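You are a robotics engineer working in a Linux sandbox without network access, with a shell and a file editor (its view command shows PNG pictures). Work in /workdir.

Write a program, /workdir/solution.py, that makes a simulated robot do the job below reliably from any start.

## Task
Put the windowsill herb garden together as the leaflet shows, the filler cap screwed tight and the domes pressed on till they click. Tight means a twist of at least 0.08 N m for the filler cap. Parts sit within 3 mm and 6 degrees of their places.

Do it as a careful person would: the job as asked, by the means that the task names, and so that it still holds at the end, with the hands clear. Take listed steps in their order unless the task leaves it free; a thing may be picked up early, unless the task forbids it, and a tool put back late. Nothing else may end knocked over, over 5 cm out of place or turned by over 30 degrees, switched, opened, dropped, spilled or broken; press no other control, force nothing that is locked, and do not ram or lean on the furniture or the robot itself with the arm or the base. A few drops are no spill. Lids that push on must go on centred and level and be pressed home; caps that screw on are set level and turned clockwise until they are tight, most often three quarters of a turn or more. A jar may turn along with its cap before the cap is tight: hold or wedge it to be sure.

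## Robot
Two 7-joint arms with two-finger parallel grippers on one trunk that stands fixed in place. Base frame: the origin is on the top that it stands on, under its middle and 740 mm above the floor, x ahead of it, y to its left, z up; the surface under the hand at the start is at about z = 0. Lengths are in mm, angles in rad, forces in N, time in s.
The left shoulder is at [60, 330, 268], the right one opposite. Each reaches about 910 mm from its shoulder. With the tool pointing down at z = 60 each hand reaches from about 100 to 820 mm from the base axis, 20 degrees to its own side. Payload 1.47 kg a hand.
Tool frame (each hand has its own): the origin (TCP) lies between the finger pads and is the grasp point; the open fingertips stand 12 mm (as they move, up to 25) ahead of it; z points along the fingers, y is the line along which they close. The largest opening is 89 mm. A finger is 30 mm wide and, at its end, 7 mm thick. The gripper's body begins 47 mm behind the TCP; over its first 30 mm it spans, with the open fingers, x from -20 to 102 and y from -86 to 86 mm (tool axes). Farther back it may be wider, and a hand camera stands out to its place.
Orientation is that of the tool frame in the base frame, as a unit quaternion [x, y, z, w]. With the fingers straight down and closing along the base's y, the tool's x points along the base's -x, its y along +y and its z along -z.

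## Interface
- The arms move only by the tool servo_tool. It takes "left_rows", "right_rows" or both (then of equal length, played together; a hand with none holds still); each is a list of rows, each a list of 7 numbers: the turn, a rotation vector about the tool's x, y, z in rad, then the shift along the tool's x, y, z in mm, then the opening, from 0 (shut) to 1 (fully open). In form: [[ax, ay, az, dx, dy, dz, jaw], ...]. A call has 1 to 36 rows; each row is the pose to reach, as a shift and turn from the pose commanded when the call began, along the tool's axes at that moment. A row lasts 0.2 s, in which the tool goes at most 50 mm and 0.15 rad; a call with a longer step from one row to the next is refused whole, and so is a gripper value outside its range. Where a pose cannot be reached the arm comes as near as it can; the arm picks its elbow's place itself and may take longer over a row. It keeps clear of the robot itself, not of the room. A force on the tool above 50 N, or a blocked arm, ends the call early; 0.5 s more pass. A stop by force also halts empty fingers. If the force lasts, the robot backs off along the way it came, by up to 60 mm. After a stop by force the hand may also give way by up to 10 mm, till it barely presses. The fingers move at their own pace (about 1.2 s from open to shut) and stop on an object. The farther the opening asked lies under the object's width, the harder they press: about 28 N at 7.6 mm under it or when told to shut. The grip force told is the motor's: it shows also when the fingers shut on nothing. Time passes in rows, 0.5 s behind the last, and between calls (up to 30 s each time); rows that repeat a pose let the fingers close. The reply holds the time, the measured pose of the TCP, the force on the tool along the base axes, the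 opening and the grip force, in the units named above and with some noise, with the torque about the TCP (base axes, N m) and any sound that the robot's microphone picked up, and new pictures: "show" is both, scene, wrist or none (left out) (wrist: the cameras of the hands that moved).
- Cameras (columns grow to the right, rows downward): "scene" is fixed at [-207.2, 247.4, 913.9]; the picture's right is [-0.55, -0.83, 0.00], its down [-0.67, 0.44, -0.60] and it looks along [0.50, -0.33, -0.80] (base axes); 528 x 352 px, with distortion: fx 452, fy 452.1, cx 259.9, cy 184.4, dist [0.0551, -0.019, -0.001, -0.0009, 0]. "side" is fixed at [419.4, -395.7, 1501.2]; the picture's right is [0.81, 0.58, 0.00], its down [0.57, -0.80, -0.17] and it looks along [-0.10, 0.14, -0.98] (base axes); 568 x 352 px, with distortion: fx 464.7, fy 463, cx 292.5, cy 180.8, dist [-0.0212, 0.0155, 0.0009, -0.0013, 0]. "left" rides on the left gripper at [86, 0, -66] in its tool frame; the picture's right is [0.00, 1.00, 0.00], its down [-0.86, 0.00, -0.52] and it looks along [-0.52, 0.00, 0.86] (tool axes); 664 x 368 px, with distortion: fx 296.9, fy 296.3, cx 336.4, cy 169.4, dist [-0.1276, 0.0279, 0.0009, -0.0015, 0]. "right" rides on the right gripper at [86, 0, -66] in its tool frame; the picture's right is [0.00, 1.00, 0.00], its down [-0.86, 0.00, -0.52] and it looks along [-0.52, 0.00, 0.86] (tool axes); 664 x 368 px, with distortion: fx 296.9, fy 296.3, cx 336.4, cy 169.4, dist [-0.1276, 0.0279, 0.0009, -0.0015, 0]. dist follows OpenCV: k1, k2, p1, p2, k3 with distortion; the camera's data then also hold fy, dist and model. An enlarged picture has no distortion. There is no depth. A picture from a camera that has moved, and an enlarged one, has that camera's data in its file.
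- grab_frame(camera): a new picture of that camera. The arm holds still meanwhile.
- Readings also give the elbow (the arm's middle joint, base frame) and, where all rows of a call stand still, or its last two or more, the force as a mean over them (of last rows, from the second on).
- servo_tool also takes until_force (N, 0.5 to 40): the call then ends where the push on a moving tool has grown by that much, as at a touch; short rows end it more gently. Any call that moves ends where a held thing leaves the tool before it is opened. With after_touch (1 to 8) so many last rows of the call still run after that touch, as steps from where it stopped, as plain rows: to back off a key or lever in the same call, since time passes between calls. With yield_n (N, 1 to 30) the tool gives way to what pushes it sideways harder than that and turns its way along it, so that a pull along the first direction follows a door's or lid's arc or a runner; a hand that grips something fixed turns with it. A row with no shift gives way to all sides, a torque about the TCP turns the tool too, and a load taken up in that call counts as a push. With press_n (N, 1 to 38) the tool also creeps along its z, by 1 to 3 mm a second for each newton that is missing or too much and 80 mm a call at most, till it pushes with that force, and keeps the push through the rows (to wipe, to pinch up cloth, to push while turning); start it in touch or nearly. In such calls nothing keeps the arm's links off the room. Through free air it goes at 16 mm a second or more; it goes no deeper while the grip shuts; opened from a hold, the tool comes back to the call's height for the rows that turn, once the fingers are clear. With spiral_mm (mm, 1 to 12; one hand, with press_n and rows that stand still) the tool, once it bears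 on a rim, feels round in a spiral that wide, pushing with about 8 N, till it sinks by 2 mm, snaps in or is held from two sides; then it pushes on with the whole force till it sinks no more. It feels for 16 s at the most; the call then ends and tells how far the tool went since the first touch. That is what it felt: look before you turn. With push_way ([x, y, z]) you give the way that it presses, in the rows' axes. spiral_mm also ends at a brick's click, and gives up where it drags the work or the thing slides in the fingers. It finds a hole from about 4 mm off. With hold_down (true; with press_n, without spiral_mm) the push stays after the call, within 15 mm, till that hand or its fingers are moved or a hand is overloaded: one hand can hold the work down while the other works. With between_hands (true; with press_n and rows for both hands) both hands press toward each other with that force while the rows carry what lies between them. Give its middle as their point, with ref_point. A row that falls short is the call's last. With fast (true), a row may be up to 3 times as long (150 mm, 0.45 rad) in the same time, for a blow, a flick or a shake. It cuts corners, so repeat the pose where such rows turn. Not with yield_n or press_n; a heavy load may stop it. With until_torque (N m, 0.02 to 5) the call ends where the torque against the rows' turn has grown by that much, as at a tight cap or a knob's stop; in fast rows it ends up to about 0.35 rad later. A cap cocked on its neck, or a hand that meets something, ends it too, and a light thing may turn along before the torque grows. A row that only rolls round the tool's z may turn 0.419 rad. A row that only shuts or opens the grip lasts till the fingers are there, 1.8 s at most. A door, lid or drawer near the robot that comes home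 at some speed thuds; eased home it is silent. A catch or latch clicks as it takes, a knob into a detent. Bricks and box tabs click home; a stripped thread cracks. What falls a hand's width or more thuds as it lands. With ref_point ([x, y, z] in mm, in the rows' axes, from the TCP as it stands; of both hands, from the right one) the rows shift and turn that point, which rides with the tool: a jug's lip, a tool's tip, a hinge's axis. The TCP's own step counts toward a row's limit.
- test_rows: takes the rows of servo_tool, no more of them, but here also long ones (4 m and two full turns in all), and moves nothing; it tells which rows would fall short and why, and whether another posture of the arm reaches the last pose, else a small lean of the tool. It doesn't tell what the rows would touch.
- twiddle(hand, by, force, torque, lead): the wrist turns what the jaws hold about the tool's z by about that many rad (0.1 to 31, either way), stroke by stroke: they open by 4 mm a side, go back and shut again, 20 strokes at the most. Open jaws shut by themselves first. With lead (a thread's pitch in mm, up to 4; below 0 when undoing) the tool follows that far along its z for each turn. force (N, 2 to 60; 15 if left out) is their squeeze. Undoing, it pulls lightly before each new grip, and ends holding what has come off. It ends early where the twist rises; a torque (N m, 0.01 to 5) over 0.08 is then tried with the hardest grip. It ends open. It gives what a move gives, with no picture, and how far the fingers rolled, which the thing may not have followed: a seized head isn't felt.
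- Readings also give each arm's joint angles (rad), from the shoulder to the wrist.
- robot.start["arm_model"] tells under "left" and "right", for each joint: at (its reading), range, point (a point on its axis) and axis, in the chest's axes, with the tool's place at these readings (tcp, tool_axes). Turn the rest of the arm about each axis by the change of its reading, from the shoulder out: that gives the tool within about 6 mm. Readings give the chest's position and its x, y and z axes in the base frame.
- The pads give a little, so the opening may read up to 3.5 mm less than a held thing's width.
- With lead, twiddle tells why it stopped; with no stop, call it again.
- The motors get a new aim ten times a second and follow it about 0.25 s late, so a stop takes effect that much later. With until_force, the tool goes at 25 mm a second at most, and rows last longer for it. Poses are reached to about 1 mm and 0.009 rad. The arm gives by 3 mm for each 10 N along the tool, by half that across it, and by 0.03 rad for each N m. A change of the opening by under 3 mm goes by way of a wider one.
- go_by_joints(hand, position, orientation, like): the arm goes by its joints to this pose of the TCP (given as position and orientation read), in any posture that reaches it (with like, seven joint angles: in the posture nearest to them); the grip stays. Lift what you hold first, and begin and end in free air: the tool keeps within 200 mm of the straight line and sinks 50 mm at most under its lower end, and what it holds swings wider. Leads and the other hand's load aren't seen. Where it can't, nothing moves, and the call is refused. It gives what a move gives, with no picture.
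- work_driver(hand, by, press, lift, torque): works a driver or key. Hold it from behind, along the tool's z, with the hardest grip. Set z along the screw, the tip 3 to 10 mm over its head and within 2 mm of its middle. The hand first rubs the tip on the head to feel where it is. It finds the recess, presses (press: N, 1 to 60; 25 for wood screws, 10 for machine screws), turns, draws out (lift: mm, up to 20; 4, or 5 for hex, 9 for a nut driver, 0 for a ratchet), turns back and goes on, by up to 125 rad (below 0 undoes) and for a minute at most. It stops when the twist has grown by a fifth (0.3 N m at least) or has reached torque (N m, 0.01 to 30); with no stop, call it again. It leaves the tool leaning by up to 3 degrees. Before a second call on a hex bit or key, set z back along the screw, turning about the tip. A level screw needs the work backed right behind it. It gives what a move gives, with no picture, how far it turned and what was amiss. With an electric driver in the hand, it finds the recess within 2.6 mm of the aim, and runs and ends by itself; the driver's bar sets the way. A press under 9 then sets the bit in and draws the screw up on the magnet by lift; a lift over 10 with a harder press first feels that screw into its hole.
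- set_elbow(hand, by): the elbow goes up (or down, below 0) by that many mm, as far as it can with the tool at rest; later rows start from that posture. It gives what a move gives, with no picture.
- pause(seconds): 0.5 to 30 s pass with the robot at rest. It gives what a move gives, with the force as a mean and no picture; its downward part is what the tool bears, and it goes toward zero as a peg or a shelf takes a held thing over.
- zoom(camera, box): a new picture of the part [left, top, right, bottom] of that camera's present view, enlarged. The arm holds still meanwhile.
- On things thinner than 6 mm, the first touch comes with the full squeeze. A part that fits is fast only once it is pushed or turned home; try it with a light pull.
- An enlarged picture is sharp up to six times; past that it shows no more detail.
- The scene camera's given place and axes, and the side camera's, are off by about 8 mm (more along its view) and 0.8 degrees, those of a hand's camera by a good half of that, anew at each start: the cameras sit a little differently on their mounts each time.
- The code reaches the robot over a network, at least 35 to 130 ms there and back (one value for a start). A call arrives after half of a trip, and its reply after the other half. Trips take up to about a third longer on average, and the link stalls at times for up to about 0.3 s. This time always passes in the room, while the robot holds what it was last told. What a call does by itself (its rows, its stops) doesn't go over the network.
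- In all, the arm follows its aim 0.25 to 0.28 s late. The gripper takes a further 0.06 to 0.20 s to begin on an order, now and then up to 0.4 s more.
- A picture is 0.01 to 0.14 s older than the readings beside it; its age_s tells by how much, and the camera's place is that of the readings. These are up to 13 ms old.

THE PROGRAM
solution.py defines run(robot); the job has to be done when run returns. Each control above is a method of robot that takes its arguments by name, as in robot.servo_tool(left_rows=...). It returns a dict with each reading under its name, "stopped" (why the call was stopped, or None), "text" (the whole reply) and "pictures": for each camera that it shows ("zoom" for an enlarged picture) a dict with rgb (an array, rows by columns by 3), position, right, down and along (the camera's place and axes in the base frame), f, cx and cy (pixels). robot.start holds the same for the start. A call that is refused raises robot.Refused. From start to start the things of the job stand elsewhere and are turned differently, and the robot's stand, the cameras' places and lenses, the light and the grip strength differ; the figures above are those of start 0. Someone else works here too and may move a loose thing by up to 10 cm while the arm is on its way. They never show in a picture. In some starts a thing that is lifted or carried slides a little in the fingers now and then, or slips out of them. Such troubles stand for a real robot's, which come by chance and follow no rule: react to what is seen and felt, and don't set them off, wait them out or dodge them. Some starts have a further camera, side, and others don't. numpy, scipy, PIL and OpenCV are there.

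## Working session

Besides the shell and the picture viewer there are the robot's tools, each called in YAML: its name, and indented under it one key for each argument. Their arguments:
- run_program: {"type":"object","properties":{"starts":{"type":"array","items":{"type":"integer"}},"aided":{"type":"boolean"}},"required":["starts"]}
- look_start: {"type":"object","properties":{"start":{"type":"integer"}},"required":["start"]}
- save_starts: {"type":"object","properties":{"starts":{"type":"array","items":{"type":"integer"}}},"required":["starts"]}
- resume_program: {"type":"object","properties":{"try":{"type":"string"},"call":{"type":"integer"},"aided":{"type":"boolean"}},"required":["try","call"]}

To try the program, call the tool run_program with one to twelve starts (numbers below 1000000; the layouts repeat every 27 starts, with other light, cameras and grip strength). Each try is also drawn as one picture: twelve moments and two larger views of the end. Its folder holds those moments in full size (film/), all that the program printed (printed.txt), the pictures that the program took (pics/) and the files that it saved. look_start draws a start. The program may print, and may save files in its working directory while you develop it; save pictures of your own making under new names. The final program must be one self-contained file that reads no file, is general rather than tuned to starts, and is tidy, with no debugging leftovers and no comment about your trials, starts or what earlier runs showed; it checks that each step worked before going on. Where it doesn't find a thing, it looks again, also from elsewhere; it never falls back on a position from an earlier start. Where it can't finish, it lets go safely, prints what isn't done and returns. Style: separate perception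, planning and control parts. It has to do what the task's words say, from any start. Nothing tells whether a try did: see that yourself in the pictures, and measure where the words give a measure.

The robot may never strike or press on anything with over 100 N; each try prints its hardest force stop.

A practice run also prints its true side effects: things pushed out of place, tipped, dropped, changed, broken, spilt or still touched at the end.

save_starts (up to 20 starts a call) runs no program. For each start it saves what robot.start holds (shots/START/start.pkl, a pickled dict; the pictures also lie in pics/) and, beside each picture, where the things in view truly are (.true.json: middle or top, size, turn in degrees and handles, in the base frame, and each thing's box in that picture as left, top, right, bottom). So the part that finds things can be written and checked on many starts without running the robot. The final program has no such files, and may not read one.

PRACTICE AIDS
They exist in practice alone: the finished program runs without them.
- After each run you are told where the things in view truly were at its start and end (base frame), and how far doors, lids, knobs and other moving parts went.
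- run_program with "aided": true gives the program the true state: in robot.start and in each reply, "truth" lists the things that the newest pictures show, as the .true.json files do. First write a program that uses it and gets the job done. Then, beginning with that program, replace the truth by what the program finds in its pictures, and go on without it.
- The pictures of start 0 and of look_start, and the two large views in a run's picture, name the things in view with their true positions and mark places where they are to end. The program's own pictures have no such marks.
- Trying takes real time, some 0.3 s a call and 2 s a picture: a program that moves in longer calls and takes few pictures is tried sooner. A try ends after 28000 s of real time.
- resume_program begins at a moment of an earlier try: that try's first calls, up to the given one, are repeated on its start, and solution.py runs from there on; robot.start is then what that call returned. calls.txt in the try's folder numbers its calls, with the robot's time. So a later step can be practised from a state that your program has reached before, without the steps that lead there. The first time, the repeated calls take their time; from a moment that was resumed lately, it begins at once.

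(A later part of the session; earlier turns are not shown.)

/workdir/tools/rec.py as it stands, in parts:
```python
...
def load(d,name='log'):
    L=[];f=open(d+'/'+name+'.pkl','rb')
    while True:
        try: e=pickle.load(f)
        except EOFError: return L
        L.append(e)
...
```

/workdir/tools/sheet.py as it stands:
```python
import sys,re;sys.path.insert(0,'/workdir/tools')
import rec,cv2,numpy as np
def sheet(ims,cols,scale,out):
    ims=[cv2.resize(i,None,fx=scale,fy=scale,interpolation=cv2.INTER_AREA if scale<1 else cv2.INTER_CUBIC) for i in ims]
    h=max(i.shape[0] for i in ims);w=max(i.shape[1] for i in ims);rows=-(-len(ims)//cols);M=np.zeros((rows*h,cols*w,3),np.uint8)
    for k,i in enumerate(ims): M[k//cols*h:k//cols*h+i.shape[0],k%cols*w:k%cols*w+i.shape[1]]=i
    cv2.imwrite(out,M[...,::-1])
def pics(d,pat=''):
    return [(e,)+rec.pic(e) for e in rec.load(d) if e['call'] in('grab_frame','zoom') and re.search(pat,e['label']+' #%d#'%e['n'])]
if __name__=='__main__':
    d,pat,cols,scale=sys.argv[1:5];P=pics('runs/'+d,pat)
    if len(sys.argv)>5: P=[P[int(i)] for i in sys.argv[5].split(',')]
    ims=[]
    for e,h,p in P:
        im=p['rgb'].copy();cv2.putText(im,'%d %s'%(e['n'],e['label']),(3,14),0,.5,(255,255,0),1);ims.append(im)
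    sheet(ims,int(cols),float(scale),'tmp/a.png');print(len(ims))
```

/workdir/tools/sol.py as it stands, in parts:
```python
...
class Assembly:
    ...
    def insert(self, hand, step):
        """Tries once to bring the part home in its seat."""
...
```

run_program:
  starts: [2,3,4,6,7,11,12,13,14,15,16,17]
  aided: true

```text
start 2: the program ran to its end; ended at 732 s after 500 calls; force stops 0; side effects: none; picture: runs/017_start2/film.png
truly, at the start (base frame, mm): garden tank middle [250.0, -256.0, 30.0], turned -113.0 degrees; garden deck middle [439.0, -275.0, 10.0], turned -87.0 degrees; plant basket middle [265.0, 62.0, 25.0], turned 49.0 degrees; seedling plug middle [339.0, -14.0, 33.0], turned 165.0 degrees; plant basket middle [238.0, 169.0, 25.0], turned 119.0 degrees; seedling plug middle [455.0, 30.0, 33.0], turned -131.0 degrees; plant basket middle [108.0, 17.0, 25.0], turned -113.0 degrees; seedling plug middle [435.0, 205.0, 33.0], turned -13.0 degrees; water gauge middle [308.0, -480.0, 46.0], turned -101.0 degrees; lamp post middle [376.0, -493.0, 90.0], turned -101.0 degrees; lamp bar middle [252.0, -715.0, 13.0], turned -147.0 degrees; filler cap middle [78.0, -484.0, 8.0], turned 124.0 degrees; dome middle [524.0, -42.0, 18.0], turned 11.0 degrees; dome middle [529.0, 71.0, 18.0], turned -126.0 degrees; dome middle [247.0, -31.0, 18.0], turned 122.0 degrees; garden leaflet middle [616.0, -342.0, 133.0], turned -88.0 degrees
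truly, at the end (base frame, mm): garden tank middle [250.0, -256.0, 30.0], turned -113.0 degrees; garden deck middle [237.0, -251.0, 62.0], turned -113.0 degrees; plant basket middle [256.0, -210.0, 51.0], turned 25.0 degrees; seedling plug middle [231.0, -267.0, 62.0], turned -128.0 degrees; plant basket middle [281.0, -153.0, 51.0], turned 51.0 degrees; seedling plug middle [256.0, -211.0, 62.0], turned -139.0 degrees; plant basket middle [231.0, -267.0, 51.0], turned 134.0 degrees; seedling plug middle [280.0, -153.0, 62.0], turned -67.0 degrees; water gauge middle [213.0, -308.0, 55.0], turned -19.0 degrees; lamp post middle [295.0, -276.0, 110.0], turned -23.0 degrees; lamp bar middle [261.0, -262.0, 184.0], turned -113.0 degrees; dome middle [281.0, -153.0, 88.0], turned 18.0 degrees; dome middle [256.0, -210.0, 88.0], turned -180.0 degrees; dome middle [231.0, -267.0, 88.0], turned 129.0 degrees
The herb garden is put together. [483]

start 3: the program ran to its end; ended at 804 s after 529 calls; force stops 1, the hardest at 50 N; side effects: none; picture: runs/017_start3/film.png
truly, at the start (base frame, mm): garden tank middle [216.0, -207.0, 30.0], turned -90.0 degrees; garden deck middle [354.0, -159.0, 10.0], turned -91.0 degrees; plant basket middle [139.0, 68.0, 25.0], turned 98.0 degrees; seedling plug middle [196.0, 4.0, 33.0], turned 4.0 degrees; plant basket middle [164.0, 187.0, 25.0], turned -125.0 degrees; seedling plug middle [243.0, 90.0, 33.0], turned -141.0 degrees; plant basket middle [58.0, 230.0, 25.0], turned 48.0 degrees; seedling plug middle [257.0, 2.0, 33.0], turned -54.0 degrees; water gauge middle [289.0, -426.0, 46.0], turned -79.0 degrees; lamp post middle [357.0, -412.0, 90.0], turned -79.0 degrees; lamp bar middle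 [225.0, -568.0, 13.0], turned 172.0 degrees; filler cap middle [93.0, -180.0, 8.0], turned 50.0 degrees; dome middle [362.0, 84.0, 18.0], turned 178.0 degrees; dome middle [76.0, -93.0, 18.0], turned 65.0 degrees; dome middle [327.0, 250.0, 18.0], turned 9.0 degrees; garden leaflet middle [516.0, -157.0, 133.0], turned -91.0 degrees
truly, at the end (base frame, mm): garden tank middle [216.0, -207.0, 30.0], turned -90.0 degrees; garden deck middle [203.0, -208.0, 62.0], turned -90.0 degrees; plant basket middle [203.0, -223.0, 51.0], turned 39.0 degrees; seedling plug middle [203.0, -163.0, 62.0], turned -42.0 degrees; plant basket middle [203.0, -163.0, 51.0], turned 176.0 degrees; seedling plug middle [202.0, -222.0, 62.0], turned -126.0 degrees; plant basket middle [202.0, -101.0, 51.0], turned -101.0 degrees; seedling plug middle [202.0, -101.0, 62.0], turned -54.0 degrees; water gauge middle [203.0, -270.0, 55.0], turned -48.0 degrees; lamp post middle [265.0, -207.0, 110.0], turned 0.0 degrees; lamp bar middle [228.0, -207.0, 184.0], turned -90.0 degrees; filler cap middle [203.0, -323.0, 68.0], turned -173.0 degrees; dome middle [203.0, -223.0, 88.0], turned -76.0 degrees; dome middle [202.0, -101.0, 88.0], turned 20.0 degrees; dome middle [203.0, -163.0, 88.0], turned -21.0 degrees; knob stile middle [106.0, 730.0, 20.0], turned -91.0 degrees
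Setback: the left arm was stopped on its way. [184]
The herb garden is put together. [526]

start 4: the program ran to its end; ended at 1471 s after 877 calls; force stops 0; side effects: none; picture: runs/017_start4/film.png
truly, at the start (base frame, mm): garden tank middle [293.0, -345.0, 30.0], turned -88.0 degrees; garden deck middle [456.0, -338.0, 10.0], turned -94.0 degrees; plant basket middle [194.0, -134.0, 25.0], turned -79.0 degrees; seedling plug middle [175.0, -302.0, 33.0], turned -134.0 degrees; plant basket middle [241.0, -38.0, 25.0], turned 157.0 degrees; seedling plug middle [504.0, 126.0, 33.0], turned 126.0 degrees; plant basket middle [337.0, 124.0, 25.0], turned 78.0 degrees; seedling plug middle [429.0, -132.0, 33.0], turned 81.0 degrees; water gauge middle [322.0, -558.0, 46.0], turned -99.0 degrees; lamp post middle [391.0, -569.0, 90.0], turned -99.0 degrees; lamp bar middle [263.0, -754.0, 13.0], turned 28.0 degrees; filler cap middle [177.0, -540.0, 8.0], turned 83.0 degrees; dome middle [235.0, 69.0, 18.0], turned -178.0 degrees; dome middle [461.0, 28.0, 18.0], turned 51.0 degrees; dome middle [436.0, -52.0, 18.0], turned 103.0 degrees; post holder middle [356.0, -563.0, 17.0], turned -99.0 degrees
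truly, at the end (base frame, mm): garden tank middle [293.0, -345.0, 30.0], turned -88.0 degrees; garden deck middle [280.0, -346.0, 62.0], turned -88.0 degrees; plant basket middle [280.0, -300.0, 51.0], turned -91.0 degrees; seedling plug middle [278.0, -238.0, 62.0], turned -132.0 degrees; plant basket middle [281.0, -362.0, 51.0], turned 163.0 degrees; seedling plug middle [281.0, -300.0, 62.0], turned 99.0 degrees; plant basket middle [278.0, -238.0, 51.0], turned -20.0 degrees; seedling plug middle [281.0, -363.0, 62.0], turned 100.0 degrees; water gauge middle [282.0, -407.0, 55.0], turned -37.0 degrees; lamp post middle [342.0, -343.0, 110.0], turned -88.0 degrees; lamp bar middle [306.0, -344.0, 184.0], turned -88.0 degrees; filler cap middle [283.0, -461.0, 68.0], turned -77.0 degrees; dome middle [280.0, -300.0, 88.0], turned 168.0 degrees; dome middle [278.0, -238.0, 88.0], turned 38.0 degrees; dome middle [281.0, -362.0, 88.0], turned 105.0 degrees; end rail middle [255.0, 870.0, 83.0], turned -90.0 degrees
Setback: the basket isn't in the fingers. [201]
Setback: the left arm finds no way to the plug. [313]
Setback: the lamp bar doesn't sit right. [527]
Setback: no lamp bar can be brought to its seat. [567]
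Setback: no lamp bar can be brought to its seat. [605]
Setback: no lamp bar can be brought to its seat. [643]
Setback: no lamp bar can be brought to its seat. [681]
Setback: no lamp bar can be brought to its seat. [719]
Setback: no lamp bar can be brought to its seat. [757]
Setback: no lamp bar can be brought to its seat. [795]
Setback: no lamp bar can be brought to its seat. [833]
Setback: no lamp bar can be brought to its seat. [871]
Giving up: the lamp bar couldn't be put in. [871]
Not done: a lamp bar isn't put in. [872]

start 6: the program ran to its end; ended at 726 s after 464 calls; force stops 0; side effects: none; picture: runs/017_start6/film.png
truly, at the start (base frame, mm): garden tank middle [189.0, -167.0, 30.0], turned -179.0 degrees; garden deck middle [450.0, -80.0, 10.0], turned -91.0 degrees; plant basket middle [320.0, 232.0, 25.0], turned -23.0 degrees; seedling plug middle [400.0, 161.0, 33.0], turned 4.0 degrees; plant basket middle [172.0, 408.0, 25.0], turned 40.0 degrees; seedling plug middle [393.0, 247.0, 33.0], turned 144.0 degrees; plant basket middle [319.0, 373.0, 25.0], turned -38.0 degrees; seedling plug middle [188.0, 107.0, 33.0], turned 45.0 degrees; water gauge middle [379.0, -317.0, 46.0], turned -84.0 degrees; lamp post middle [448.0, -310.0, 90.0], turned -84.0 degrees; lamp bar middle [333.0, -455.0, 13.0], turned -174.0 degrees; filler cap middle [201.0, -349.0, 8.0], turned 44.0 degrees; dome middle [84.0, 106.0, 18.0], turned 55.0 degrees; dome middle [266.0, 131.0, 18.0], turned -5.0 degrees; dome middle [361.0, -13.0, 18.0], turned -92.0 degrees; garden leaflet middle [615.0, -88.0, 133.0], turned -88.0 degrees
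truly, at the end (base frame, mm): garden tank middle [187.0, -160.0, 30.0], turned -178.0 degrees; garden deck middle [187.0, -147.0, 62.0], turned -178.0 degrees; plant basket middle [173.0, -148.0, 51.0], turned -50.0 degrees; seedling plug middle [232.0, -145.0, 62.0], turned -8.0 degrees; plant basket middle [296.0, -143.0, 51.0], turned 27.0 degrees; seedling plug middle [173.0, -147.0, 62.0], turned 43.0 degrees; plant basket middle [233.0, -146.0, 51.0], turned -52.0 degrees; seedling plug middle [296.0, -142.0, 62.0], turned 31.0 degrees; water gauge middle [125.0, -148.0, 55.0], turned -52.0 degrees; lamp post middle [188.0, -209.0, 110.0], turned 2.0 degrees; lamp bar middle [187.0, -172.0, 184.0], turned -178.0 degrees; filler cap middle [72.0, -150.0, 68.0], turned -87.0 degrees; dome middle [296.0, -143.0, 88.0], turned -2.0 degrees; dome middle [233.0, -146.0, 88.0], turned -2.0 degrees; dome middle [173.0, -148.0, 88.0], turned -149.0 degrees; knob stile middle [206.0, 830.0, 20.0], turned -91.0 degrees
The herb garden is put together. [464]

start 7: the program ran to its end; ended at 867 s after 551 calls; force stops 0; side effects: none; picture: runs/017_start7/film.png
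truly, at the start (base frame, mm): garden tank middle [305.0, -173.0, 30.0], turned -87.0 degrees; garden deck middle [454.0, -159.0, 10.0], turned -87.0 degrees; plant basket middle [140.0, -130.0, 25.0], turned -24.0 degrees; seedling plug middle [297.0, 88.0, 33.0], turned 34.0 degrees; plant basket middle [103.0, -40.0, 25.0], turned 166.0 degrees; seedling plug middle [192.0, -3.0, 33.0], turned 96.0 degrees; plant basket middle [112.0, 148.0, 25.0], turned -114.0 degrees; seedling plug middle [517.0, 95.0, 33.0], turned -90.0 degrees; water gauge middle [363.0, -381.0, 46.0], turned -108.0 degrees; lamp post middle [430.0, -403.0, 90.0], turned -108.0 degrees; lamp bar middle [418.0, -611.0, 13.0], turned 135.0 degrees; filler cap middle [156.0, -372.0, 8.0], turned -127.0 degrees; dome middle [161.0, -275.0, 18.0], turned -13.0 degrees; dome middle [384.0, 78.0, 18.0], turned -130.0 degrees; dome middle [401.0, 208.0, 18.0], turned 157.0 degrees; garden leaflet middle [624.0, -180.0, 133.0], turned -90.0 degrees
truly, at the end (base frame, mm): garden tank middle [305.0, -173.0, 30.0], turned -87.0 degrees; garden deck middle [292.0, -175.0, 62.0], turned -87.0 degrees; plant basket middle [293.0, -191.0, 51.0], turned -20.0 degrees; seedling plug middle [293.0, -192.0, 62.0], turned -24.0 degrees; plant basket middle [290.0, -130.0, 51.0], turned 140.0 degrees; seedling plug middle [290.0, -130.0, 62.0], turned 39.0 degrees; plant basket middle [286.0, -67.0, 51.0], turned -170.0 degrees; seedling plug middle [287.0, -67.0, 62.0], turned -88.0 degrees; water gauge middle [295.0, -236.0, 55.0], turned -44.0 degrees; lamp post middle [354.0, -170.0, 110.0], turned -87.0 degrees; lamp bar middle [317.0, -172.0, 184.0], turned -87.0 degrees; filler cap middle [299.0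, -289.0, 68.0], turned 88.0 degrees; dome middle [286.0, -67.0, 88.0], turned 57.0 degrees; dome middle [293.0, -191.0, 88.0], turned -157.0 degrees; dome middle [290.0, -130.0, 88.0], turned 85.0 degrees; knob stile middle [206.0, 730.0, 20.0], turned -91.0 degrees
Setback: the left arm finds no way to the dome. [377]
Setback: the left arm finds no way to the dome. [425]
The herb garden is put together. [536]

start 11: the program ran to its end; ended at 833 s after 611 calls; force stops 0; side effects: none; picture: runs/017_start11/film.png
truly, at the start (base frame, mm): garden tank middle [304.0, -180.0, 30.0], turned -90.0 degrees; garden deck middle [443.0, -142.0, 10.0], turned -85.0 degrees; plant basket middle [178.0, -195.0, 25.0], turned -6.0 degrees; seedling plug middle [48.0, 136.0, 33.0], turned -83.0 degrees; plant basket middle [246.0, 64.0, 25.0], turned -151.0 degrees; seedling plug middle [63.0, -106.0, 33.0], turned -12.0 degrees; plant basket middle [178.0, 278.0, 25.0], turned 18.0 degrees; seedling plug middle [130.0, -62.0, 33.0], turned 112.0 degrees; water gauge middle [396.0, -405.0, 46.0], turned -105.0 degrees; lamp post middle [464.0, -423.0, 90.0], turned -105.0 degrees; lamp bar middle [207.0, -516.0, 13.0], turned 11.0 degrees; filler cap middle [173.0, -280.0, 8.0], turned 56.0 degrees; dome middle [338.0, 290.0, 18.0], turned 137.0 degrees; dome middle [427.0, 51.0, 18.0], turned -88.0 degrees; dome middle [435.0, 131.0, 18.0], turned 93.0 degrees; garden leaflet middle [619.0, -134.0, 133.0], turned -91.0 degrees
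truly, at the end (base frame, mm): garden tank middle [304.0, -180.0, 30.0], turned -90.0 degrees; garden deck middle [291.0, -181.0, 62.0], turned -90.0 degrees; plant basket middle [290.0, -135.0, 51.0], turned -95.0 degrees; seedling plug middle [290.0, -74.0, 62.0], turned -114.0 degrees; plant basket middle [291.0, -198.0, 51.0], turned -180.0 degrees; seedling plug middle [290.0, -135.0, 62.0], turned -27.0 degrees; plant basket middle [290.0, -73.0, 51.0], turned -22.0 degrees; seedling plug middle [291.0, -197.0, 62.0], turned 156.0 degrees; water gauge middle [291.0, -243.0, 55.0], turned -134.0 degrees; lamp post middle [353.0, -180.0, 110.0], turned -90.0 degrees; lamp bar middle [316.0, -180.0, 184.0], turned -90.0 degrees; filler cap middle [291.0, -296.0, 68.0], turned 163.0 degrees; dome middle [290.0, -73.0, 88.0], turned 137.0 degrees; dome middle [290.0, -135.0, 88.0], turned -118.0 degrees; dome middle [291.0, -198.0, 88.0], turned 79.0 degrees; knob stile middle [206.0, 730.0, 20.0], turned -91.0 degrees
Setback: the right arm finds no way to the filler cap. [78]
Setback: the right arm finds no way to the basket. [269]
The herb garden is put together. [578]

start 12: the program ran to its end; ended at 382 s after 200 calls; force stops 0; side effects: none; picture: runs/017_start12/film.png
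truly, at the start (base frame, mm): garden tank middle [142.0, 151.0, 30.0], turned -175.0 degrees; garden deck middle [382.0, 176.0, 10.0], turned -86.0 degrees; plant basket middle [-17.0, 473.0, 25.0], turned -178.0 degrees; seedling plug middle [385.0, 378.0, 33.0], turned 47.0 degrees; plant basket middle [179.0, 400.0, 25.0], turned 92.0 degrees; seedling plug middle [362.0, 597.0, 33.0], turned 142.0 degrees; plant basket middle [191.0, 287.0, 25.0], turned 106.0 degrees; seedling plug middle [274.0, 333.0, 33.0], turned -120.0 degrees; water gauge middle [347.0, -30.0, 46.0], turned -109.0 degrees; lamp post middle [413.0, -53.0, 90.0], turned -109.0 degrees; lamp bar middle [381.0, -239.0, 13.0], turned -154.0 degrees; filler cap middle [129.0, 10.0, 8.0], turned -71.0 degrees; dome middle [83.0, 561.0, 18.0], turned 66.0 degrees; dome middle [297.0, 467.0, 18.0], turned 94.0 degrees; dome middle [226.0, 653.0, 18.0], turned -113.0 degrees; door panel middle [218.0, 780.0, 72.0], turned -90.0 degrees
truly, at the end (base frame, mm): garden tank middle [143.0, 142.0, 30.0], turned -178.0 degrees; garden deck middle [144.0, 156.0, 62.0], turned -178.0 degrees; plant basket middle [-17.0, 473.0, 25.0], turned -178.0 degrees; seedling plug middle [385.0, 378.0, 33.0], turned 47.0 degrees; plant basket middle [179.0, 400.0, 25.0], turned 92.0 degrees; seedling plug middle [362.0, 597.0, 33.0], turned 142.0 degrees; plant basket middle [191.0, 287.0, 25.0], turned 106.0 degrees; seedling plug middle [274.0, 333.0, 33.0], turned -120.0 degrees; water gauge middle [347.0, -30.0, 46.0], turned -109.0 degrees; lamp post middle [413.0, -53.0, 90.0], turned -109.0 degrees; lamp bar middle [381.0, -239.0, 13.0], turned -154.0 degrees; filler cap middle [129.0, 10.0, 8.0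], turned -71.0 degrees; dome middle [83.0, 561.0, 18.0], turned 66.0 degrees; dome middle [297.0, 467.0, 18.0], turned 94.0 degrees; dome middle [226.0, 653.0, 18.0], turned -113.0 degrees; door panel middle [218.0, 780.0, 72.0], turned -90.0 degrees
Setback: the right arm finds no way with the deck. [101]
Setback: the tank isn't where it was. [152]
Setback: no deck can be brought to its seat. [166]
Setback: no deck can be brought to its seat. [166]
Setback: no deck can be brought to its seat. [166]
Setback: no deck can be brought to its seat. [166]
Setback: no deck can be brought to its seat. [166]
Setback: no deck can be brought to its seat. [166]
Setback: no deck can be brought to its seat. [166]
Setback: no deck can be brought to its seat. [166]
Giving up: the deck couldn't be put in. [166]
Not done: a filler cap isn't put in; a water gauge isn't put in; a basket isn't put in; a basket isn't put in; a basket isn't put in; a plug isn't put in; a plug isn't put in; a plug isn't put in; a dome isn't put in; a dome isn't put in; a dome isn't put in; a lamp post isn't put in; a lamp bar isn't put in. [167]

start 13: the program ran to its end; ended at 775 s after 539 calls; force stops 0; side effects: none; picture: runs/017_start13/film.png
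truly, at the start (base frame, mm): garden tank middle [307.0, -90.0, 30.0], turned -91.0 degrees; garden deck middle [455.0, -236.0, 10.0], turned -89.0 degrees; plant basket middle [171.0, -137.0, 25.0], turned 179.0 degrees; seedling plug middle [196.0, -276.0, 33.0], turned 28.0 degrees; plant basket middle [192.0, -65.0, 25.0], turned 90.0 degrees; seedling plug middle [410.0, -14.0, 33.0], turned -168.0 degrees; plant basket middle [123.0, 142.0, 25.0], turned -178.0 degrees; seedling plug middle [436.0, 63.0, 33.0], turned 178.0 degrees; water gauge middle [269.0, -317.0, 46.0], turned -91.0 degrees; lamp post middle [339.0, -318.0, 90.0], turned -91.0 degrees; lamp bar middle [339.0, -596.0, 13.0], turned 131.0 degrees; filler cap middle [310.0, -421.0, 8.0], turned 151.0 degrees; dome middle [362.0, 141.0, 18.0], turned 108.0 degrees; dome middle [318.0, 290.0, 18.0], turned 124.0 degrees; dome middle [84.0, 236.0, 18.0], turned 77.0 degrees; post holder middle [304.0, -318.0, 17.0], turned -91.0 degrees
truly, at the end (base frame, mm): garden tank middle [305.0, -94.0, 30.0], turned -92.0 degrees; garden deck middle [291.0, -93.0, 62.0], turned -92.0 degrees; plant basket middle [293.0, -48.0, 51.0], turned -163.0 degrees; seedling plug middle [295.0, 17.0, 62.0], turned -64.0 degrees; plant basket middle [295.0, 16.0, 51.0], turned -1.0 degrees; seedling plug middle [294.0, -48.0, 62.0], turned 160.0 degrees; plant basket middle [291.0, -110.0, 51.0], turned 134.0 degrees; seedling plug middle [292.0, -110.0, 62.0], turned 176.0 degrees; water gauge middle [289.0, -155.0, 55.0], turned -167.0 degrees; lamp post middle [354.0, -95.0, 110.0], turned -92.0 degrees; lamp bar middle [317.0, -93.0, 184.0], turned -92.0 degrees; filler cap middle [288.0, -208.0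, 68.0], turned 32.0 degrees; dome middle [291.0, -110.0, 88.0], turned 91.0 degrees; dome middle [293.0, -48.0, 88.0], turned 109.0 degrees; dome middle [295.0, 16.0, 88.0], turned 61.0 degrees; knob stile middle [206.0, 730.0, 20.0], turned -91.0 degrees
Setback: the deck isn't in the fingers. [49]
Setback: the basket isn't where it was. [200]
The herb garden is put together. [537]

start 14: the program ran to its end; ended at 751 s after 511 calls; force stops 0; side effects: none; picture: runs/017_start14/film.png
truly, at the start (base frame, mm): garden tank middle [167.0, 87.0, 30.0], turned 85.0 degrees; garden deck middle [448.0, 129.0, 10.0], turned -89.0 degrees; plant basket middle [43.0, 452.0, 25.0], turned 4.0 degrees; seedling plug middle [384.0, 402.0, 33.0], turned -57.0 degrees; plant basket middle [179.0, 421.0, 25.0], turned 25.0 degrees; seedling plug middle [566.0, 482.0, 33.0], turned -80.0 degrees; plant basket middle [475.0, 615.0, 25.0], turned 121.0 degrees; seedling plug middle [168.0, 515.0, 33.0], turned 115.0 degrees; water gauge middle [296.0, -130.0, 46.0], turned -120.0 degrees; lamp post middle [357.0, -165.0, 90.0], turned -120.0 degrees; lamp bar middle [354.0, -313.0, 13.0], turned -158.0 degrees; filler cap middle [344.0, 105.0, 8.0], turned -139.0 degrees; dome middle [451.0, 394.0, 18.0], turned 0.0 degrees; dome middle [281.0, 366.0, 18.0], turned 10.0 degrees; dome middle [294.0, 555.0, 18.0], turned -32.0 degrees; door panel middle [268.0, 730.0, 72.0], turned -90.0 degrees
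truly, at the end (base frame, mm): garden tank middle [170.0, 84.0, 30.0], turned 84.0 degrees; garden deck middle [184.0, 82.0, 62.0], turned 84.0 degrees; plant basket middle [172.0, -26.0, 51.0], turned -136.0 degrees; seedling plug middle [186.0, 97.0, 62.0], turned -138.0 degrees; plant basket middle [179.0, 36.0, 51.0], turned -86.0 degrees; seedling plug middle [180.0, 35.0, 62.0], turned -116.0 degrees; plant basket middle [187.0, 97.0, 51.0], turned -34.0 degrees; seedling plug middle [171.0, -26.0, 62.0], turned -26.0 degrees; water gauge middle [190.0, 144.0, 55.0], turned -156.0 degrees; lamp post middle [122.0, 90.0, 110.0], turned -6.0 degrees; lamp bar middle [158.0, 86.0, 184.0], turned 84.0 degrees; filler cap middle [197.0, 197.0, 68.0], turned 38.0 degrees; dome middle [187.0, 97.0, 88.0], turned -111.0 degrees; dome middle [172.0, -26.0, 88.0], turned -26.0 degrees; dome middle [179.0, 36.0, 88.0], turned -83.0 degrees; door panel middle [268.0, 730.0, 72.0], turned -90.0 degrees
Setback: the basket isn't where it was. [158]
The herb garden is put together. [508]

start 15: the program ran to its end; ended at 1106 s after 665 calls; force stops 0; side effects: none; picture: runs/017_start15/film.png
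truly, at the start (base frame, mm): garden tank middle [277.0, -170.0, 30.0], turned -89.0 degrees; garden deck middle [432.0, -185.0, 10.0], turned -82.0 degrees; plant basket middle [305.0, 98.0, 25.0], turned 53.0 degrees; seedling plug middle [243.0, 223.0, 33.0], turned -101.0 degrees; plant basket middle [137.0, -125.0, 25.0], turned -22.0 degrees; seedling plug middle [388.0, 275.0, 33.0], turned 102.0 degrees; plant basket middle [122.0, 75.0, 25.0], turned 94.0 degrees; seedling plug middle [377.0, 25.0, 33.0], turned -66.0 degrees; water gauge middle [263.0, -390.0, 46.0], turned -114.0 degrees; lamp post middle [327.0, -418.0, 90.0], turned -114.0 degrees; lamp bar middle [241.0, -599.0, 13.0], turned 171.0 degrees; filler cap middle [177.0, -375.0, 8.0], turned 174.0 degrees; dome middle [490.0, 109.0, 18.0], turned -139.0 degrees; dome middle [166.0, 231.0, 18.0], turned 31.0 degrees; dome middle [404.0, 183.0, 18.0], turned 163.0 degrees; garden leaflet middle [624.0, -180.0, 133.0], turned -90.0 degrees
truly, at the end (base frame, mm): garden tank middle [274.0, -172.0, 30.0], turned -90.0 degrees; garden deck middle [261.0, -173.0, 62.0], turned -90.0 degrees; plant basket middle [262.0, -190.0, 51.0], turned 54.0 degrees; seedling plug middle [260.0, -129.0, 62.0], turned -101.0 degrees; plant basket middle [260.0, -128.0, 51.0], turned 8.0 degrees; seedling plug middle [260.0, -65.0, 62.0], turned 44.0 degrees; plant basket middle [261.0, -65.0, 51.0], turned 125.0 degrees; seedling plug middle [262.0, -189.0, 62.0], turned -63.0 degrees; water gauge middle [262.0, -235.0, 55.0], turned -8.0 degrees; lamp post middle [327.0, -418.0, 90.0], turned -114.0 degrees; lamp bar middle [241.0, -599.0, 13.0], turned 171.0 degrees; filler cap middle [262.0,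 -288.0, 68.0], turned -32.0 degrees; dome middle [260.0, -128.0, 88.0], turned -139.0 degrees; dome middle [234.0, 98.0, 18.0], turned 176.0 degrees; dome middle [262.0, -190.0, 88.0], turned 148.0 degrees; knob stile middle [206.0, 730.0, 20.0], turned -91.0 degrees
Setback: the right arm finds no way to the plug. [331]
Setback: the right arm finds no way to the plug. [352]
Setback: the dome isn't in the fingers. [484]
Setback: the dome isn't where it was. [539]
Setback: the dome isn't where it was. [552]
Setback: the dome isn't where it was. [565]
Setback: the dome isn't where it was. [578]
Setback: the dome isn't where it was. [591]
Setback: the dome isn't where it was. [604]
Setback: the dome isn't where it was. [617]
Giving up: the dome couldn't be put in. [653]
Not done: a dome isn't put in; a lamp post isn't put in; a lamp bar isn't put in. [657]

start 16: the program ran to its end; ended at 657 s after 451 calls; force stops 0; side effects: none; picture: runs/017_start16/film.png
truly, at the start (base frame, mm): garden tank middle [309.0, -79.0, 30.0], turned -91.0 degrees; garden deck middle [447.0, -84.0, 10.0], turned -92.0 degrees; plant basket middle [162.0, -118.0, 25.0], turned 170.0 degrees; seedling plug middle [89.0, -8.0, 33.0], turned 128.0 degrees; plant basket middle [75.0, 206.0, 25.0], turned 88.0 degrees; seedling plug middle [411.0, 216.0, 33.0], turned 37.0 degrees; plant basket middle [559.0, 292.0, 25.0], turned 145.0 degrees; seedling plug middle [230.0, 124.0, 33.0], turned 92.0 degrees; water gauge middle [318.0, -282.0, 46.0], turned -95.0 degrees; lamp post middle [387.0, -288.0, 90.0], turned -95.0 degrees; lamp bar middle [330.0, -511.0, 13.0], turned -129.0 degrees; filler cap middle [197.0, -46.0, 8.0], turned -97.0 degrees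; dome middle [212.0, 231.0, 18.0], turned -58.0 degrees; dome middle [313.0, 139.0, 18.0], turned -11.0 degrees; dome middle [251.0, 352.0, 18.0], turned -1.0 degrees; post holder middle [353.0, -285.0, 17.0], turned -95.0 degrees
truly, at the end (base frame, mm): garden tank middle [309.0, -79.0, 30.0], turned -91.0 degrees; garden deck middle [295.0, -79.0, 62.0], turned -91.0 degrees; plant basket middle [296.0, -96.0, 51.0], turned -161.0 degrees; seedling plug middle [297.0, 28.0, 62.0], turned -143.0 degrees; plant basket middle [296.0, 28.0, 51.0], turned 12.0 degrees; seedling plug middle [296.0, -33.0, 62.0], turned 21.0 degrees; plant basket middle [295.0, -33.0, 51.0], turned 114.0 degrees; seedling plug middle [295.0, -96.0, 62.0], turned 78.0 degrees; water gauge middle [293.0, -141.0, 55.0], turned -36.0 degrees; lamp post middle [358.0, -79.0, 110.0], turned -91.0 degrees; lamp bar middle [321.0, -79.0, 184.0], turned -91.0 degrees; filler cap middle [293.0, -194.0, 68.0], turned 129.0 degrees; dome middle [296.0, 28.0, 88.0], turned -119.0 degrees; dome middle [296.0, -96.0, 88.0], turned -11.0 degrees; dome middle [295.0, -33.0, 88.0], turned -48.0 degrees; knob stile middle [206.0, 830.0, 20.0], turned -91.0 degrees
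The herb garden is put together. [451]

start 17: the program ran to its end; ended at 650 s after 442 calls; force stops 0; side effects: none; picture: runs/017_start17/film.png
truly, at the start (base frame, mm): garden tank middle [203.0, -509.0, 30.0], turned 167.0 degrees; garden deck middle [428.0, -461.0, 10.0], turned -90.0 degrees; plant basket middle [315.0, -66.0, 25.0], turned -85.0 degrees; seedling plug middle [213.0, -14.0, 33.0], turned -1.0 degrees; plant basket middle [157.0, -121.0, 25.0], turned -147.0 degrees; seedling plug middle [242.0, -253.0, 33.0], turned 101.0 degrees; plant basket middle [328.0, -348.0, 25.0], turned -164.0 degrees; seedling plug middle [356.0, -135.0, 33.0], turned 2.0 degrees; water gauge middle [340.0, -705.0, 46.0], turned -80.0 degrees; lamp post middle [409.0, -692.0, 90.0], turned -80.0 degrees; lamp bar middle [515.0, -840.0, 13.0], turned 179.0 degrees; filler cap middle [152.0, -732.0, 8.0], turned 102.0 degrees; dome middle [121.0, -199.0, 18.0], turned 87.0 degrees; dome middle [499.0, -113.0, 18.0], turned 34.0 degrees; dome middle [398.0, -253.0, 18.0], turned 102.0 degrees; door panel middle [362.0, 130.0, 72.0], turned -90.0 degrees
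truly, at the end (base frame, mm): garden tank middle [202.0, -509.0, 30.0], turned 168.0 degrees; garden deck middle [206.0, -496.0, 62.0], turned 168.0 degrees; plant basket middle [251.0, -507.0, 51.0], turned 158.0 degrees; seedling plug middle [251.0, -506.0, 62.0], turned -118.0 degrees; plant basket middle [311.0, -519.0, 51.0], turned 140.0 degrees; seedling plug middle [312.0, -519.0, 62.0], turned 32.0 degrees; plant basket middle [190.0, -494.0, 51.0], turned 167.0 degrees; seedling plug middle [190.0, -494.0, 62.0], turned -86.0 degrees; water gauge middle [145.0, -482.0, 55.0], turned -107.0 degrees; lamp post middle [192.0, -557.0, 110.0], turned -102.0 degrees; lamp bar middle [200.0, -521.0, 184.0], turned 168.0 degrees; filler cap middle [93.0, -471.0, 68.0], turned 0.0 degrees; dome middle [311.0, -519.0, 88.0], turned -1.0 degrees; dome middle [251.0, -507.0, 88.0], turned -39.0 degrees; dome middle [190.0, -494.0, 88.0], turned 30.0 degrees; end rail middle [255.0, 720.0, 83.0], turned -90.0 degrees
The herb garden is put together. [437]
```

```bash
cd /workdir && grep -n -B7 -A3 "PRINT" runs/017_start3/trace.txt | cut -c1-260 | head -14; echo ------; grep -n -B8 -A6 "doesn't sit right" runs/017_start4/trace.txt | cut -c1-220; grep "again" runs/017_start4/trace.txt | head -3 | cut -c1-200
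```

```text
222-178 go_by r 331.0 [164.3, -649.4, 974.0] F [-0.2, 0.4, -0.5] T [0.01, 0.0, -0.05] gap 62.1 dq0.02  
223-179 go_by r 332.7 [324.6, -750.0, 726.7] F [-0.1, 0.3, 0.0] T [0.0, -0.03, -0.02] gap 62.1 dq0.04  
224-180 go_by r 335.1 [101.0, -749.9, 378.6] F [0.0, 0.1, -0.6] T [0.01, -0.02, -0.02] gap 62.1 dq0.02  
225-181 go_by l 338.4 [35.3, 835.7, 284.2] F [0.4, -0.4, 0.7] T [-0.04, 0.02, -0.01] gap 67.9 dq0.04  
226-182 go_by l 339.9 [38.8, 909.2, 314.7] F [0.1, -0.6, -0.4] T [0.0, 0.02, 0.01] gap 67.9 dq0.01  
227-183 go_by l 342.6 [317.5, 733.3, 729.5] F [0.0, 0.1, 0.5] T [0.0, -0.01, -0.02] gap 67.9 dq1.49  
228-184 go_by l 344.8 [605.8, 590.5, 363.1] F [-2.0, 0.1, -1.0] T [-0.04, 0.11, 0.02] gap 70.4 dq1.21  ['stopped (left hand): the force on the tool passed its limit at 50 N (the readings are from after the stop); the commanded pose is now the measured one']
229:PRINT Setback: the left arm was stopped on its way.
230-== pick basket
231-185 go_by l 348.0 [569.8, 387.2, 229.6] F [-0.6, -0.5, 0.2] T [0.0, 0.02, -0.01] gap 65.9 dq0.04  
232-186 go_by l 349.9 [378.9, 183.7, 71.7] F [0.0, 0.7, 0.2] T [-0.04, 0.0, 0.01] gap 65.9 dq0.10  
--
674-521 servo r 796.1 [267.2, -207.3, 202.0] F [0.5, -0.3, 0.2] T [-0.02, -0.02, 0.0] gap 35.7 rows1 [0.0, 0.0, 0.0, 0.0, 0.0, 0.0, 0.4]  
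675-522 servo r 797.5 [267.4, -206.5, 236.7] F [0.4, -0.3, 0.0] T [0.0, 0.01, 0.0] gap 35.7 rows4 [0.0, 0.0, 0.0, -0.21, -0.21, -35.0, 0.4]  
------
685-522 servo r 797.1 [343.1, -342.8, 201.5] F [-0.6, -0.7, -0.2] T [-0.02, 0.01, 0.01] gap 35.7 rows1 [0.0, 0.0, 0.0, 0.0, 0.0, 0.0, 0.4]  
686-523 servo r 798.5 [343.6, -342.8, 236.2] F [0.3, 0.1, -0.7] T [0.02, -0.01, 0.01] gap 35.7 rows4 [-0.0, 0.0, 0.0, -0.49, -0.22, -35.0, 0.4]  
687-524 servo r 799.7 [343.0, -341.9, 310.4] F [-0.9, -0.3, 0.7] T [0.01, 0.02, -0.04] gap 35.7 rows3 [-0.0, 0.0, 0.0, -0.55, -0.45, -75.5, 0.4]  
688-525 pic right put_in lamp bar
689-   > seated [ 0.   0.9 -2.9] lamp bar 0.95/182 err [ 0.  -0.5  0.3] tilt 2.6/3 yaw -0.2
690-526 go_by r 802.6 [361.7, -309.0, 278.1] F [0.1, 0.9, -0.3] T [-0.02, -0.03, 0.04] gap 35.7 dq0.03  
691-527 pic right put_in lamp bar
692-   > seated [-0.2  1.1 -3.1] lamp bar 0.97/165 err [ 0.  -0.3  0.6] tilt 3.5/3 yaw -0.3
693:PRINT Setback: the lamp bar doesn't sit right.
694-== search_for lamp bar
695-528 servo l 804.2 [99.8, 750.4, 378.2] F [0.6, -1.0, 0.0] T [-0.02, -0.01, -0.03] gap 88.9 rows1 [0.0, 0.0, 0.0, 0.0, 0.0, 0.0, 1.0]  
696-529 servo r 805.9 [361.4, -309.2, 278.2] F [-0.8, 0.2, 0.3] T [0.03, 0.01, -0.01] gap 88.9 rows1 [0.0, 0.0, 0.0, 0.0, 0.0, 0.0, 1.0]  
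697-530 go_by r 807.5 [252.0, -248.4, 338.1] F [-1.0, 0.5, -0.2] T [-0.01, -0.01, 0.0] gap 88.9 dq0.02  
698-531 pic right search_for lamp bar
699-532 go_by r 809.1 [264.4, -377.4, 337.9] F [-0.6, -0.3, 0.2] T [-0.03, -0.01, 0.01] gap 88.9 dq0.03  
   > again lost=True basket 0.00/8 err [  6.8  81.9 -26.3] tilt 0.8/0 BIG
   > again lost=False basket 0.85/105 err [ 0.1 -0.3 -0.5] tilt 0.0/0
   > again lost=True lamp bar 0.89/406 err [ 0.  -0.3  0.6] tilt 3.5/3 yaw -0.3
```

```bash
cd /workdir && grep -v "go_by_joints\|grab_frame" runs/017_start12/trace.txt | cut -c1-200 | sed -n '4,200p' | grep -n "==\|>\|PRINT\|stop\|test_rows" | cut -c1-190 | head -50; grep -c REFUSED runs/017_start*/trace.txt
```

```text
31:   > stock tank 0.91 deck 0.85  bar 0.92  cap 0.99 sket 0.90 sket 0.87 sket 0.79 plug 0.98 plug 1.00 plug 0.97 dome 0.99 dome 0.94 dome 0.97 auge 0.88 lder 0.48 post 0.77 [array([-0.2,  0
32:== pick deck
39:   > locate deck 1.00/272 err [ 0.  -0.4 -0. ] tilt 0.0/0 yaw -0.4
42:   > locate deck 0.93/239 err [ 0.3 -0.1 -0. ] tilt 0.0/0 yaw -0.4
51:   > held d[ 0.3 -0.1 -0.4] p-0.1 deck 0.80/186 err [ 0.5 -0.6  0. ] tilt 0.1/0 yaw -0.3
106:PRINT Setback: the right arm finds no way with the deck.
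119:== set_down 
121:   > held d[ 0.5 -0.  -0.3] p0.2 deck 0.84/186 err [-0.3 -0.1 -0.3] tilt 0.3/0 yaw 0.3
124:   > held d[ 0. -0. -0.] p-0.1 deck 0.91/185 err [-0.1  0.4  0.4] tilt 0.2/0 yaw 0.3
129:121 servo r 273.0 [207.5, -56.2, 25.3] F [0.1, -0.3, 0.3] T [-0.05, 0.07, -0.02] gap 19.2 rows5 [0.0, -0.0, -0.0, -0.38, 0.29, 6.31, 0.0] {'until_force': 3} ["stopped in row 4 (right han
133:== pick deck
137:   > locate deck 0.99/272 err [-0.3  0.1  0. ] tilt 0.0/0 yaw 0.1
140:   > locate deck 0.90/240 err [-0.7  0.2  0. ] tilt 0.0/0 yaw 0.1
150:   > held d[ 0.8  0.  -0.3] p-0.0 deck 0.71/187 err [ 0.5 -0.   0.1] tilt 0.4/0 yaw 0.1
154:== put_in deck
156:   > held d[-0.3 -0.   0.2] p0.2 deck 0.82/187 err [ 0.6 -0.3 -0.3] tilt 0.2/0 yaw -0.4
157:   > base g0.93 tank 0.93/137 err [-0.3  0.1 -0. ] tilt 0.0/0 yaw -0.4
160:   > held d[-0.1 -0.1  0.1] p0.1 deck 0.81/187 err [ 0.2 -0.2  0.4] tilt 0.2/0 yaw -0.3
163:147 servo r 301.6 [155.9, 167.0, 83.5] F [0.0, 0.2, -1.7] T [0.04, 0.0, 0.01] gap 19.4 rows9 [0.0, 0.0, -0.0, -0.28, -0.26, 14.75, 0.0] {'until_force': 3} ["stopped in row 5 (right hand)
169:PRINT Setback: the tank isn't where it was.
170:== search_for tank
180:   > again lost=False tank 0.93/345 err [ 1.2 -1.  -0. ] tilt 0.0/0 yaw -0.3 BIG
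181:   > again lost=False deck 0.82/544 err [-0.2 -1.   0. ] tilt 0.0/0 yaw -0.3
182:   > again lost=True basket 0.00/179 err [-0.4 -2.1 -0.5] tilt 0.0/0 BIG
183:   > again lost=True dome 0.00/192 err [-0.9 -1.2  0.5] tilt 0.0/0 BIG
184:== search_for basket
190:   > again lost=False basket 1.00/108 err [-1.1 -0.4 -0.5] tilt 0.0/0
191:   > again lost=False dome 0.98/192 err [-1.6 -0.4  0.5] tilt 0.0/0 BIG
192:PRINT Setback: no deck can be brought to its seat.
193:PRINT Setback: no deck can be brought to its seat.
194:PRINT Setback: no deck can be brought to its seat.
195:PRINT Setback: no deck can be brought to its seat.
196:PRINT Setback: no deck can be brought to its seat.
197:PRINT Setback: no deck can be brought to its seat.
runs/017_start11/trace.txt:33
runs/017_start12/trace.txt:33
runs/017_start13/trace.txt:2
runs/017_start14/trace.txt:3
runs/017_start15/trace.txt:8
runs/017_start16/trace.txt:0
runs/017_start17/trace.txt:5
runs/017_start2/trace.txt:17
runs/017_start3/trace.txt:3
runs/017_start4/trace.txt:5
runs/017_start6/trace.txt:0
runs/017_start7/trace.txt:15
```

```bash
cd /workdir && sed -n '163,168p' runs/017_start12/trace.txt | cut -c1-240; sed -n '52,106p' runs/017_start12/trace.txt | cut -c1-150 | awk 'NR<8||NR>47'; cat runs/017_start*/trace.txt | grep REFUSED | sed 's/.*REFUSED//; s/[0-9.-]\+/#/g' | cut -c1-200 | sort | uniq -c | sort -rn | head; python3 tools/sheet.py runs/017_start3 'film/*' 4 0.5 >/dev/null 2>&1; ls runs/017_start3/film | head -20 | tr '\n' ' '
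```

```text
119 servo r 270.6 [206.0, -56.3, 28.8] F [1.0, 0.6, -1.5] T [0.1, -0.04, 0.01] gap 19.2 rows2 [-0.01, 0.0, 0.01, 0.51, 0.07, 0.01, 0.0]  
120 servo r 271.6 [206.3, -56.5, 28.0] F [-0.3, -1.2, -2.3] T [-0.01, -0.06, 0.01] gap 19.2 rows2 [-0.0, -0.01, -0.0, -0.75, 0.23, 0.11, 0.0]  
121 servo r 273.0 [207.5, -56.2, 25.3] F [0.1, -0.3, 0.3] T [-0.05, 0.07, -0.02] gap 19.2 rows5 [0.0, -0.0, -0.0, -0.38, 0.29, 6.31, 0.0] {'until_force': 3} ["stopped in row 4 (right hand): the force on the tool changed by as much as was as
122 servo r 274.3 [207.5, -56.2, 25.3] F [0.8, -1.3, 0.8] T [0.0, 0.02, -0.02] gap 54.8 rows1 [0.0, 0.0, 0.0, 0.0, 0.0, 0.0, 0.62]  
123 servo r 275.7 [206.2, -56.0, 60.3] F [-0.5, 0.3, -0.2] T [0.02, 0.02, 0.02] gap 54.8 rows4 [-0.0, 0.0, -0.0, -0.07, 0.02, -35.0, 0.62]  
124 servo r 276.8 [206.6, -56.6, 134.3] F [-0.8, -0.2, -0.5] T [0.02, 0.02, 0.01] gap 54.8 rows3 [-0.0, 0.0, -0.0, -1.4, 0.42, -74.2, 0.62]  
46 servo r 89.3 [381.3, 189.4, 136.1] F [-0.7, 0.6, -1.3] T [0.02, 0.01, -0.02] gap 19.2 rows3 [-0.0, 0.0, 0.0, -1.13, -1.02, -74.0, 0.0]  
47 pic right pick deck
   > held d[ 0.3 -0.1 -0.4] p-0.1 deck 0.80/186 err [ 0.5 -0.6  0. ] tilt 0.1/0 yaw -0.3
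REFUSED go_by_joints it found no way there; nothing moved [155. 166. 187.] [ 1.3  0.2  0.1  2.  -0.   1.  -0.2]
REFUSED go_by_joints it found no way there; nothing moved [170. 172. 185.] [ 1.2  0.2  0.1  1.9 -0.   1.  -0.4]
REFUSED go_by_joints it found no way there; nothing moved [187. 177. 182.] [ 1.2  0.2  0.1  1.9 -0.   1.  -0.6]
REFUSED go_by_joints it found no way there; nothing moved [203. 182. 179.] [ 1.2  0.2  0.1  1.9 -0.   1.  -0.7]
75 go_by r 152.3 [191.3, 155.4, 215.2] F [-1.1, 0.4, -1.6] T [0.04, -0.05, -0.01] gap 19.2 dq0.05  
REFUSED go_by_joints it found no way there; nothing moved [155. 166. 187.] [-0.9 -0.3  2.2  2.   0.2  1.  -0.5]
REFUSED go_by_joints it found no way there; nothing moved [173. 161. 201.] [-0.8 -0.2  2.1  2.   0.3  1.  -0.5]
76 go_by r 153.2 [191.4, 155.3, 214.9] F [1.3, -0.8, -1.0] T [0.01, -0.06, -0.03] gap 19.2 dq0.04  
77 go_by r 154.4 [400.6, 92.8, 439.6] F [-0.2, 0.2, -1.9] T [-0.07, -0.06, -0.05] gap 19.2 dq0.05  
REFUSED go_by_joints it found no way there; nothing moved [382. 190. 138.] [ 1.   0.6  0.   1.5 -0.   1.  -2.2]
78 go_by r 157.8 [387.2, 184.0, 153.6] F [-0.5, -0.9, -1.8] T [0.04, 0.0, -0.01] gap 19.2 dq0.01  
79 servo r 159.0 [382.0, 189.5, 138.4] F [0.4, -0.3, -1.4] T [0.05, -0.02, 0.01] gap 19.2 rows3 [0.06, -0.08, -0.17, 4.91, 4.11, 16.29, 0.0]  
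     12  go_by_joints it found no way there; nothing moved [ # #  #] [ # # #  #  # # #]
      8  go_by_joints it found no way there; nothing moved [ # #  #] [#  #  #  #  # # #]
      7  go_by_joints it found no way there; nothing moved [ # #  #] [# #  #  #  # # #]
      6  go_by_joints it found no way there; nothing moved [# # #] [ #  #  #   # #   # #]
      4  go_by_joints it found no way there; nothing moved [# # #] [# #  #  #   #  #  #]
      4  go_by_joints it found no way there; nothing moved [# # #] [ #  #  #  # #   #  #]
      4  go_by_joints it found no way there; nothing moved [# # #] [ #  #  #  #  # # #]
      4  go_by_joints it found no way there; nothing moved [ # #  #] [# # # # # # #]
      3  go_by_joints it found no way there; nothing moved [# # #] [# # # # # # #]
      3  go_by_joints it found no way there; nothing moved [# # #] [ # # #  #  # # #]
00_0s.png 01_23s.png 02_86s.png 03_108s.png 04_135s.png 05_176s.png 06_271s.png 07_338s.png 08_422s.png 09_521s.png 10_717s.png 11_804s.png 
```

```bash
cd /workdir && grep -n "^14[5-9] \|^15[0-2] " runs/017_start12/trace.txt | cut -c1-210; cat > tmp/q1.py <<'E'
import sys,pickle,glob,numpy as np
sys.path.insert(0,'tools');import sol as S
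np.set_printoptions(precision=2,suppress=True,linewidth=200)
L=pickle.load(open('runs/017_start3/log.pkl','rb')) if 0 else None
E
sed -n 1,60p tools/rec.py | grep -n "pickle\|def " ; cat runs/017_start*/trace.txt | grep -o "dq[0-9.]*" | sed 's/dq//' | awk '{n++; if($1>0.2)a++; if($1>0.4)b++; if($1>0.8)c++} END{print n,a,b,c}'; grep -H "dq0.[4-9]\|dq[1-9]" runs/017_start*/trace.txt | sed 's/F \[.*gap/gap/; s/runs.017_//; s/.trace.txt//' | cut -c1-100 | head -20
```

```text
197:145 servo r 299.1 [156.4, 167.0, 90.4] F [0.4, -0.7, -1.4] T [0.0, -0.02, 0.01] gap 19.4 rows2 [0.0, 0.0, -0.0, -1.01, -2.42, 14.34, 0.0]  
198:146 servo r 300.1 [155.2, 166.6, 89.5] F [-0.1, 0.5, -1.3] T [0.0, -0.06, 0.02] gap 19.4 rows2 [0.0, 0.0, -0.0, 0.1, 1.01, 0.66, 0.0]  
199:147 servo r 301.6 [155.9, 167.0, 83.5] F [0.0, 0.2, -1.7] T [0.04, 0.0, 0.01] gap 19.4 rows9 [0.0, 0.0, -0.0, -0.28, -0.26, 14.75, 0.0] {'until_force': 3} ["stopped in row 5 (right hand): the force on the t
200:148 servo r 315.4 [158.7, 156.7, 76.8] F [0.5, 5.9, 6.7] T [0.52, -0.07, -0.18] gap 19.4 rows4 [0.0, 0.0, 0.0, 0.0, 0.0, 0.0, 0.0] {'press_n': 8, 'push_way': [-0.010067456357356704, 0.003825793407156015, 0.
201:149 servo r 317.6 [158.7, 156.7, 76.8] F [-0.2, 0.4, -0.4] T [0.01, -0.03, 0.0] gap 54.9 rows1 [0.0, 0.0, 0.0, 0.0, 0.0, 0.0, 0.62]  
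202:150 servo r 318.9 [157.0, 152.0, 105.5] F [0.2, -0.4, -0.3] T [-0.02, -0.02, 0.03] gap 54.9 rows4 [-0.0, 0.0, -0.0, -0.2, -0.0, -35.0, 0.62]  
203:151 servo r 320.3 [159.4, 155.9, 187.9] F [0.7, 0.1, 0.3] T [0.0, -0.04, -0.02] gap 54.9 rows4 [-0.0, -0.01, 0.0, -4.07, -1.94, -81.93, 0.62]  
204:152 pic right put_in deck
1:import pickle,time,os,glob,numpy as np,cv2
5:    def __init__(s,robot):
8:    def note(s,*a): print(*a,file=s.txt,flush=True)
9:    def state(s,*a):
10:        pickle.dump((s.n,)+a,s.g);s.g.flush()
11:    def _log(s,name,kw,r):
14:        pickle.dump(dict(n=s.n,call=name,kw=kw,label=s.label,reply=d),s.f);s.f.flush()
22:    def __getattr__(s,name):
24:        def call(**kw):
32:def load(d,name='log'):
35:        try: e=pickle.load(f)
38:def pic(e,h=None):
1424 22 13 5
start14:231 go_by l 404.9 [42.0, 710.3, 814.0] gap 67.8 dq1.12  
start15:484 go_by l 791.2 [255.9, 54.7, 219.8] gap 0.0 dq0.72  ['heard: thud', 'stopped (left hand):
start15:488 go_by l 798.8 [221.4, -43.4, 712.7] gap 88.7 dq0.43  
start3:183 go_by l 342.6 [317.5, 733.3, 729.5] gap 67.9 dq1.49  
start3:184 go_by l 344.8 [605.8, 590.5, 363.1] gap 70.4 dq1.21  ['stopped (left hand): the force on 
start7:379 go_by l 611.2 [419.5, 179.5, 493.9] gap 68.4 dq0.79  
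start7:380 go_by l 614.0 [239.4, 217.1, 927.9] gap 68.4 dq0.78  
start7:388 go_by l 628.6 [423.0, -326.6, 722.4] gap 68.4 dq0.73  
start7:401 go_by l 665.9 [-116.0, 728.6, 639.1] gap 68.4 dq1.86  
start7:402 go_by l 669.3 [-104.4, 321.9, 763.1] gap 68.4 dq2.86  
start7:412 go_by l 701.4 [338.9, 480.0, 758.6] gap 68.4 dq0.51  
start7:417 go_by l 710.9 [-132.6, 302.0, 523.0] gap 68.4 dq0.78  
start7:425 go_by l 724.4 [109.5, 506.7, 377.5] gap 68.4 dq0.50  
```

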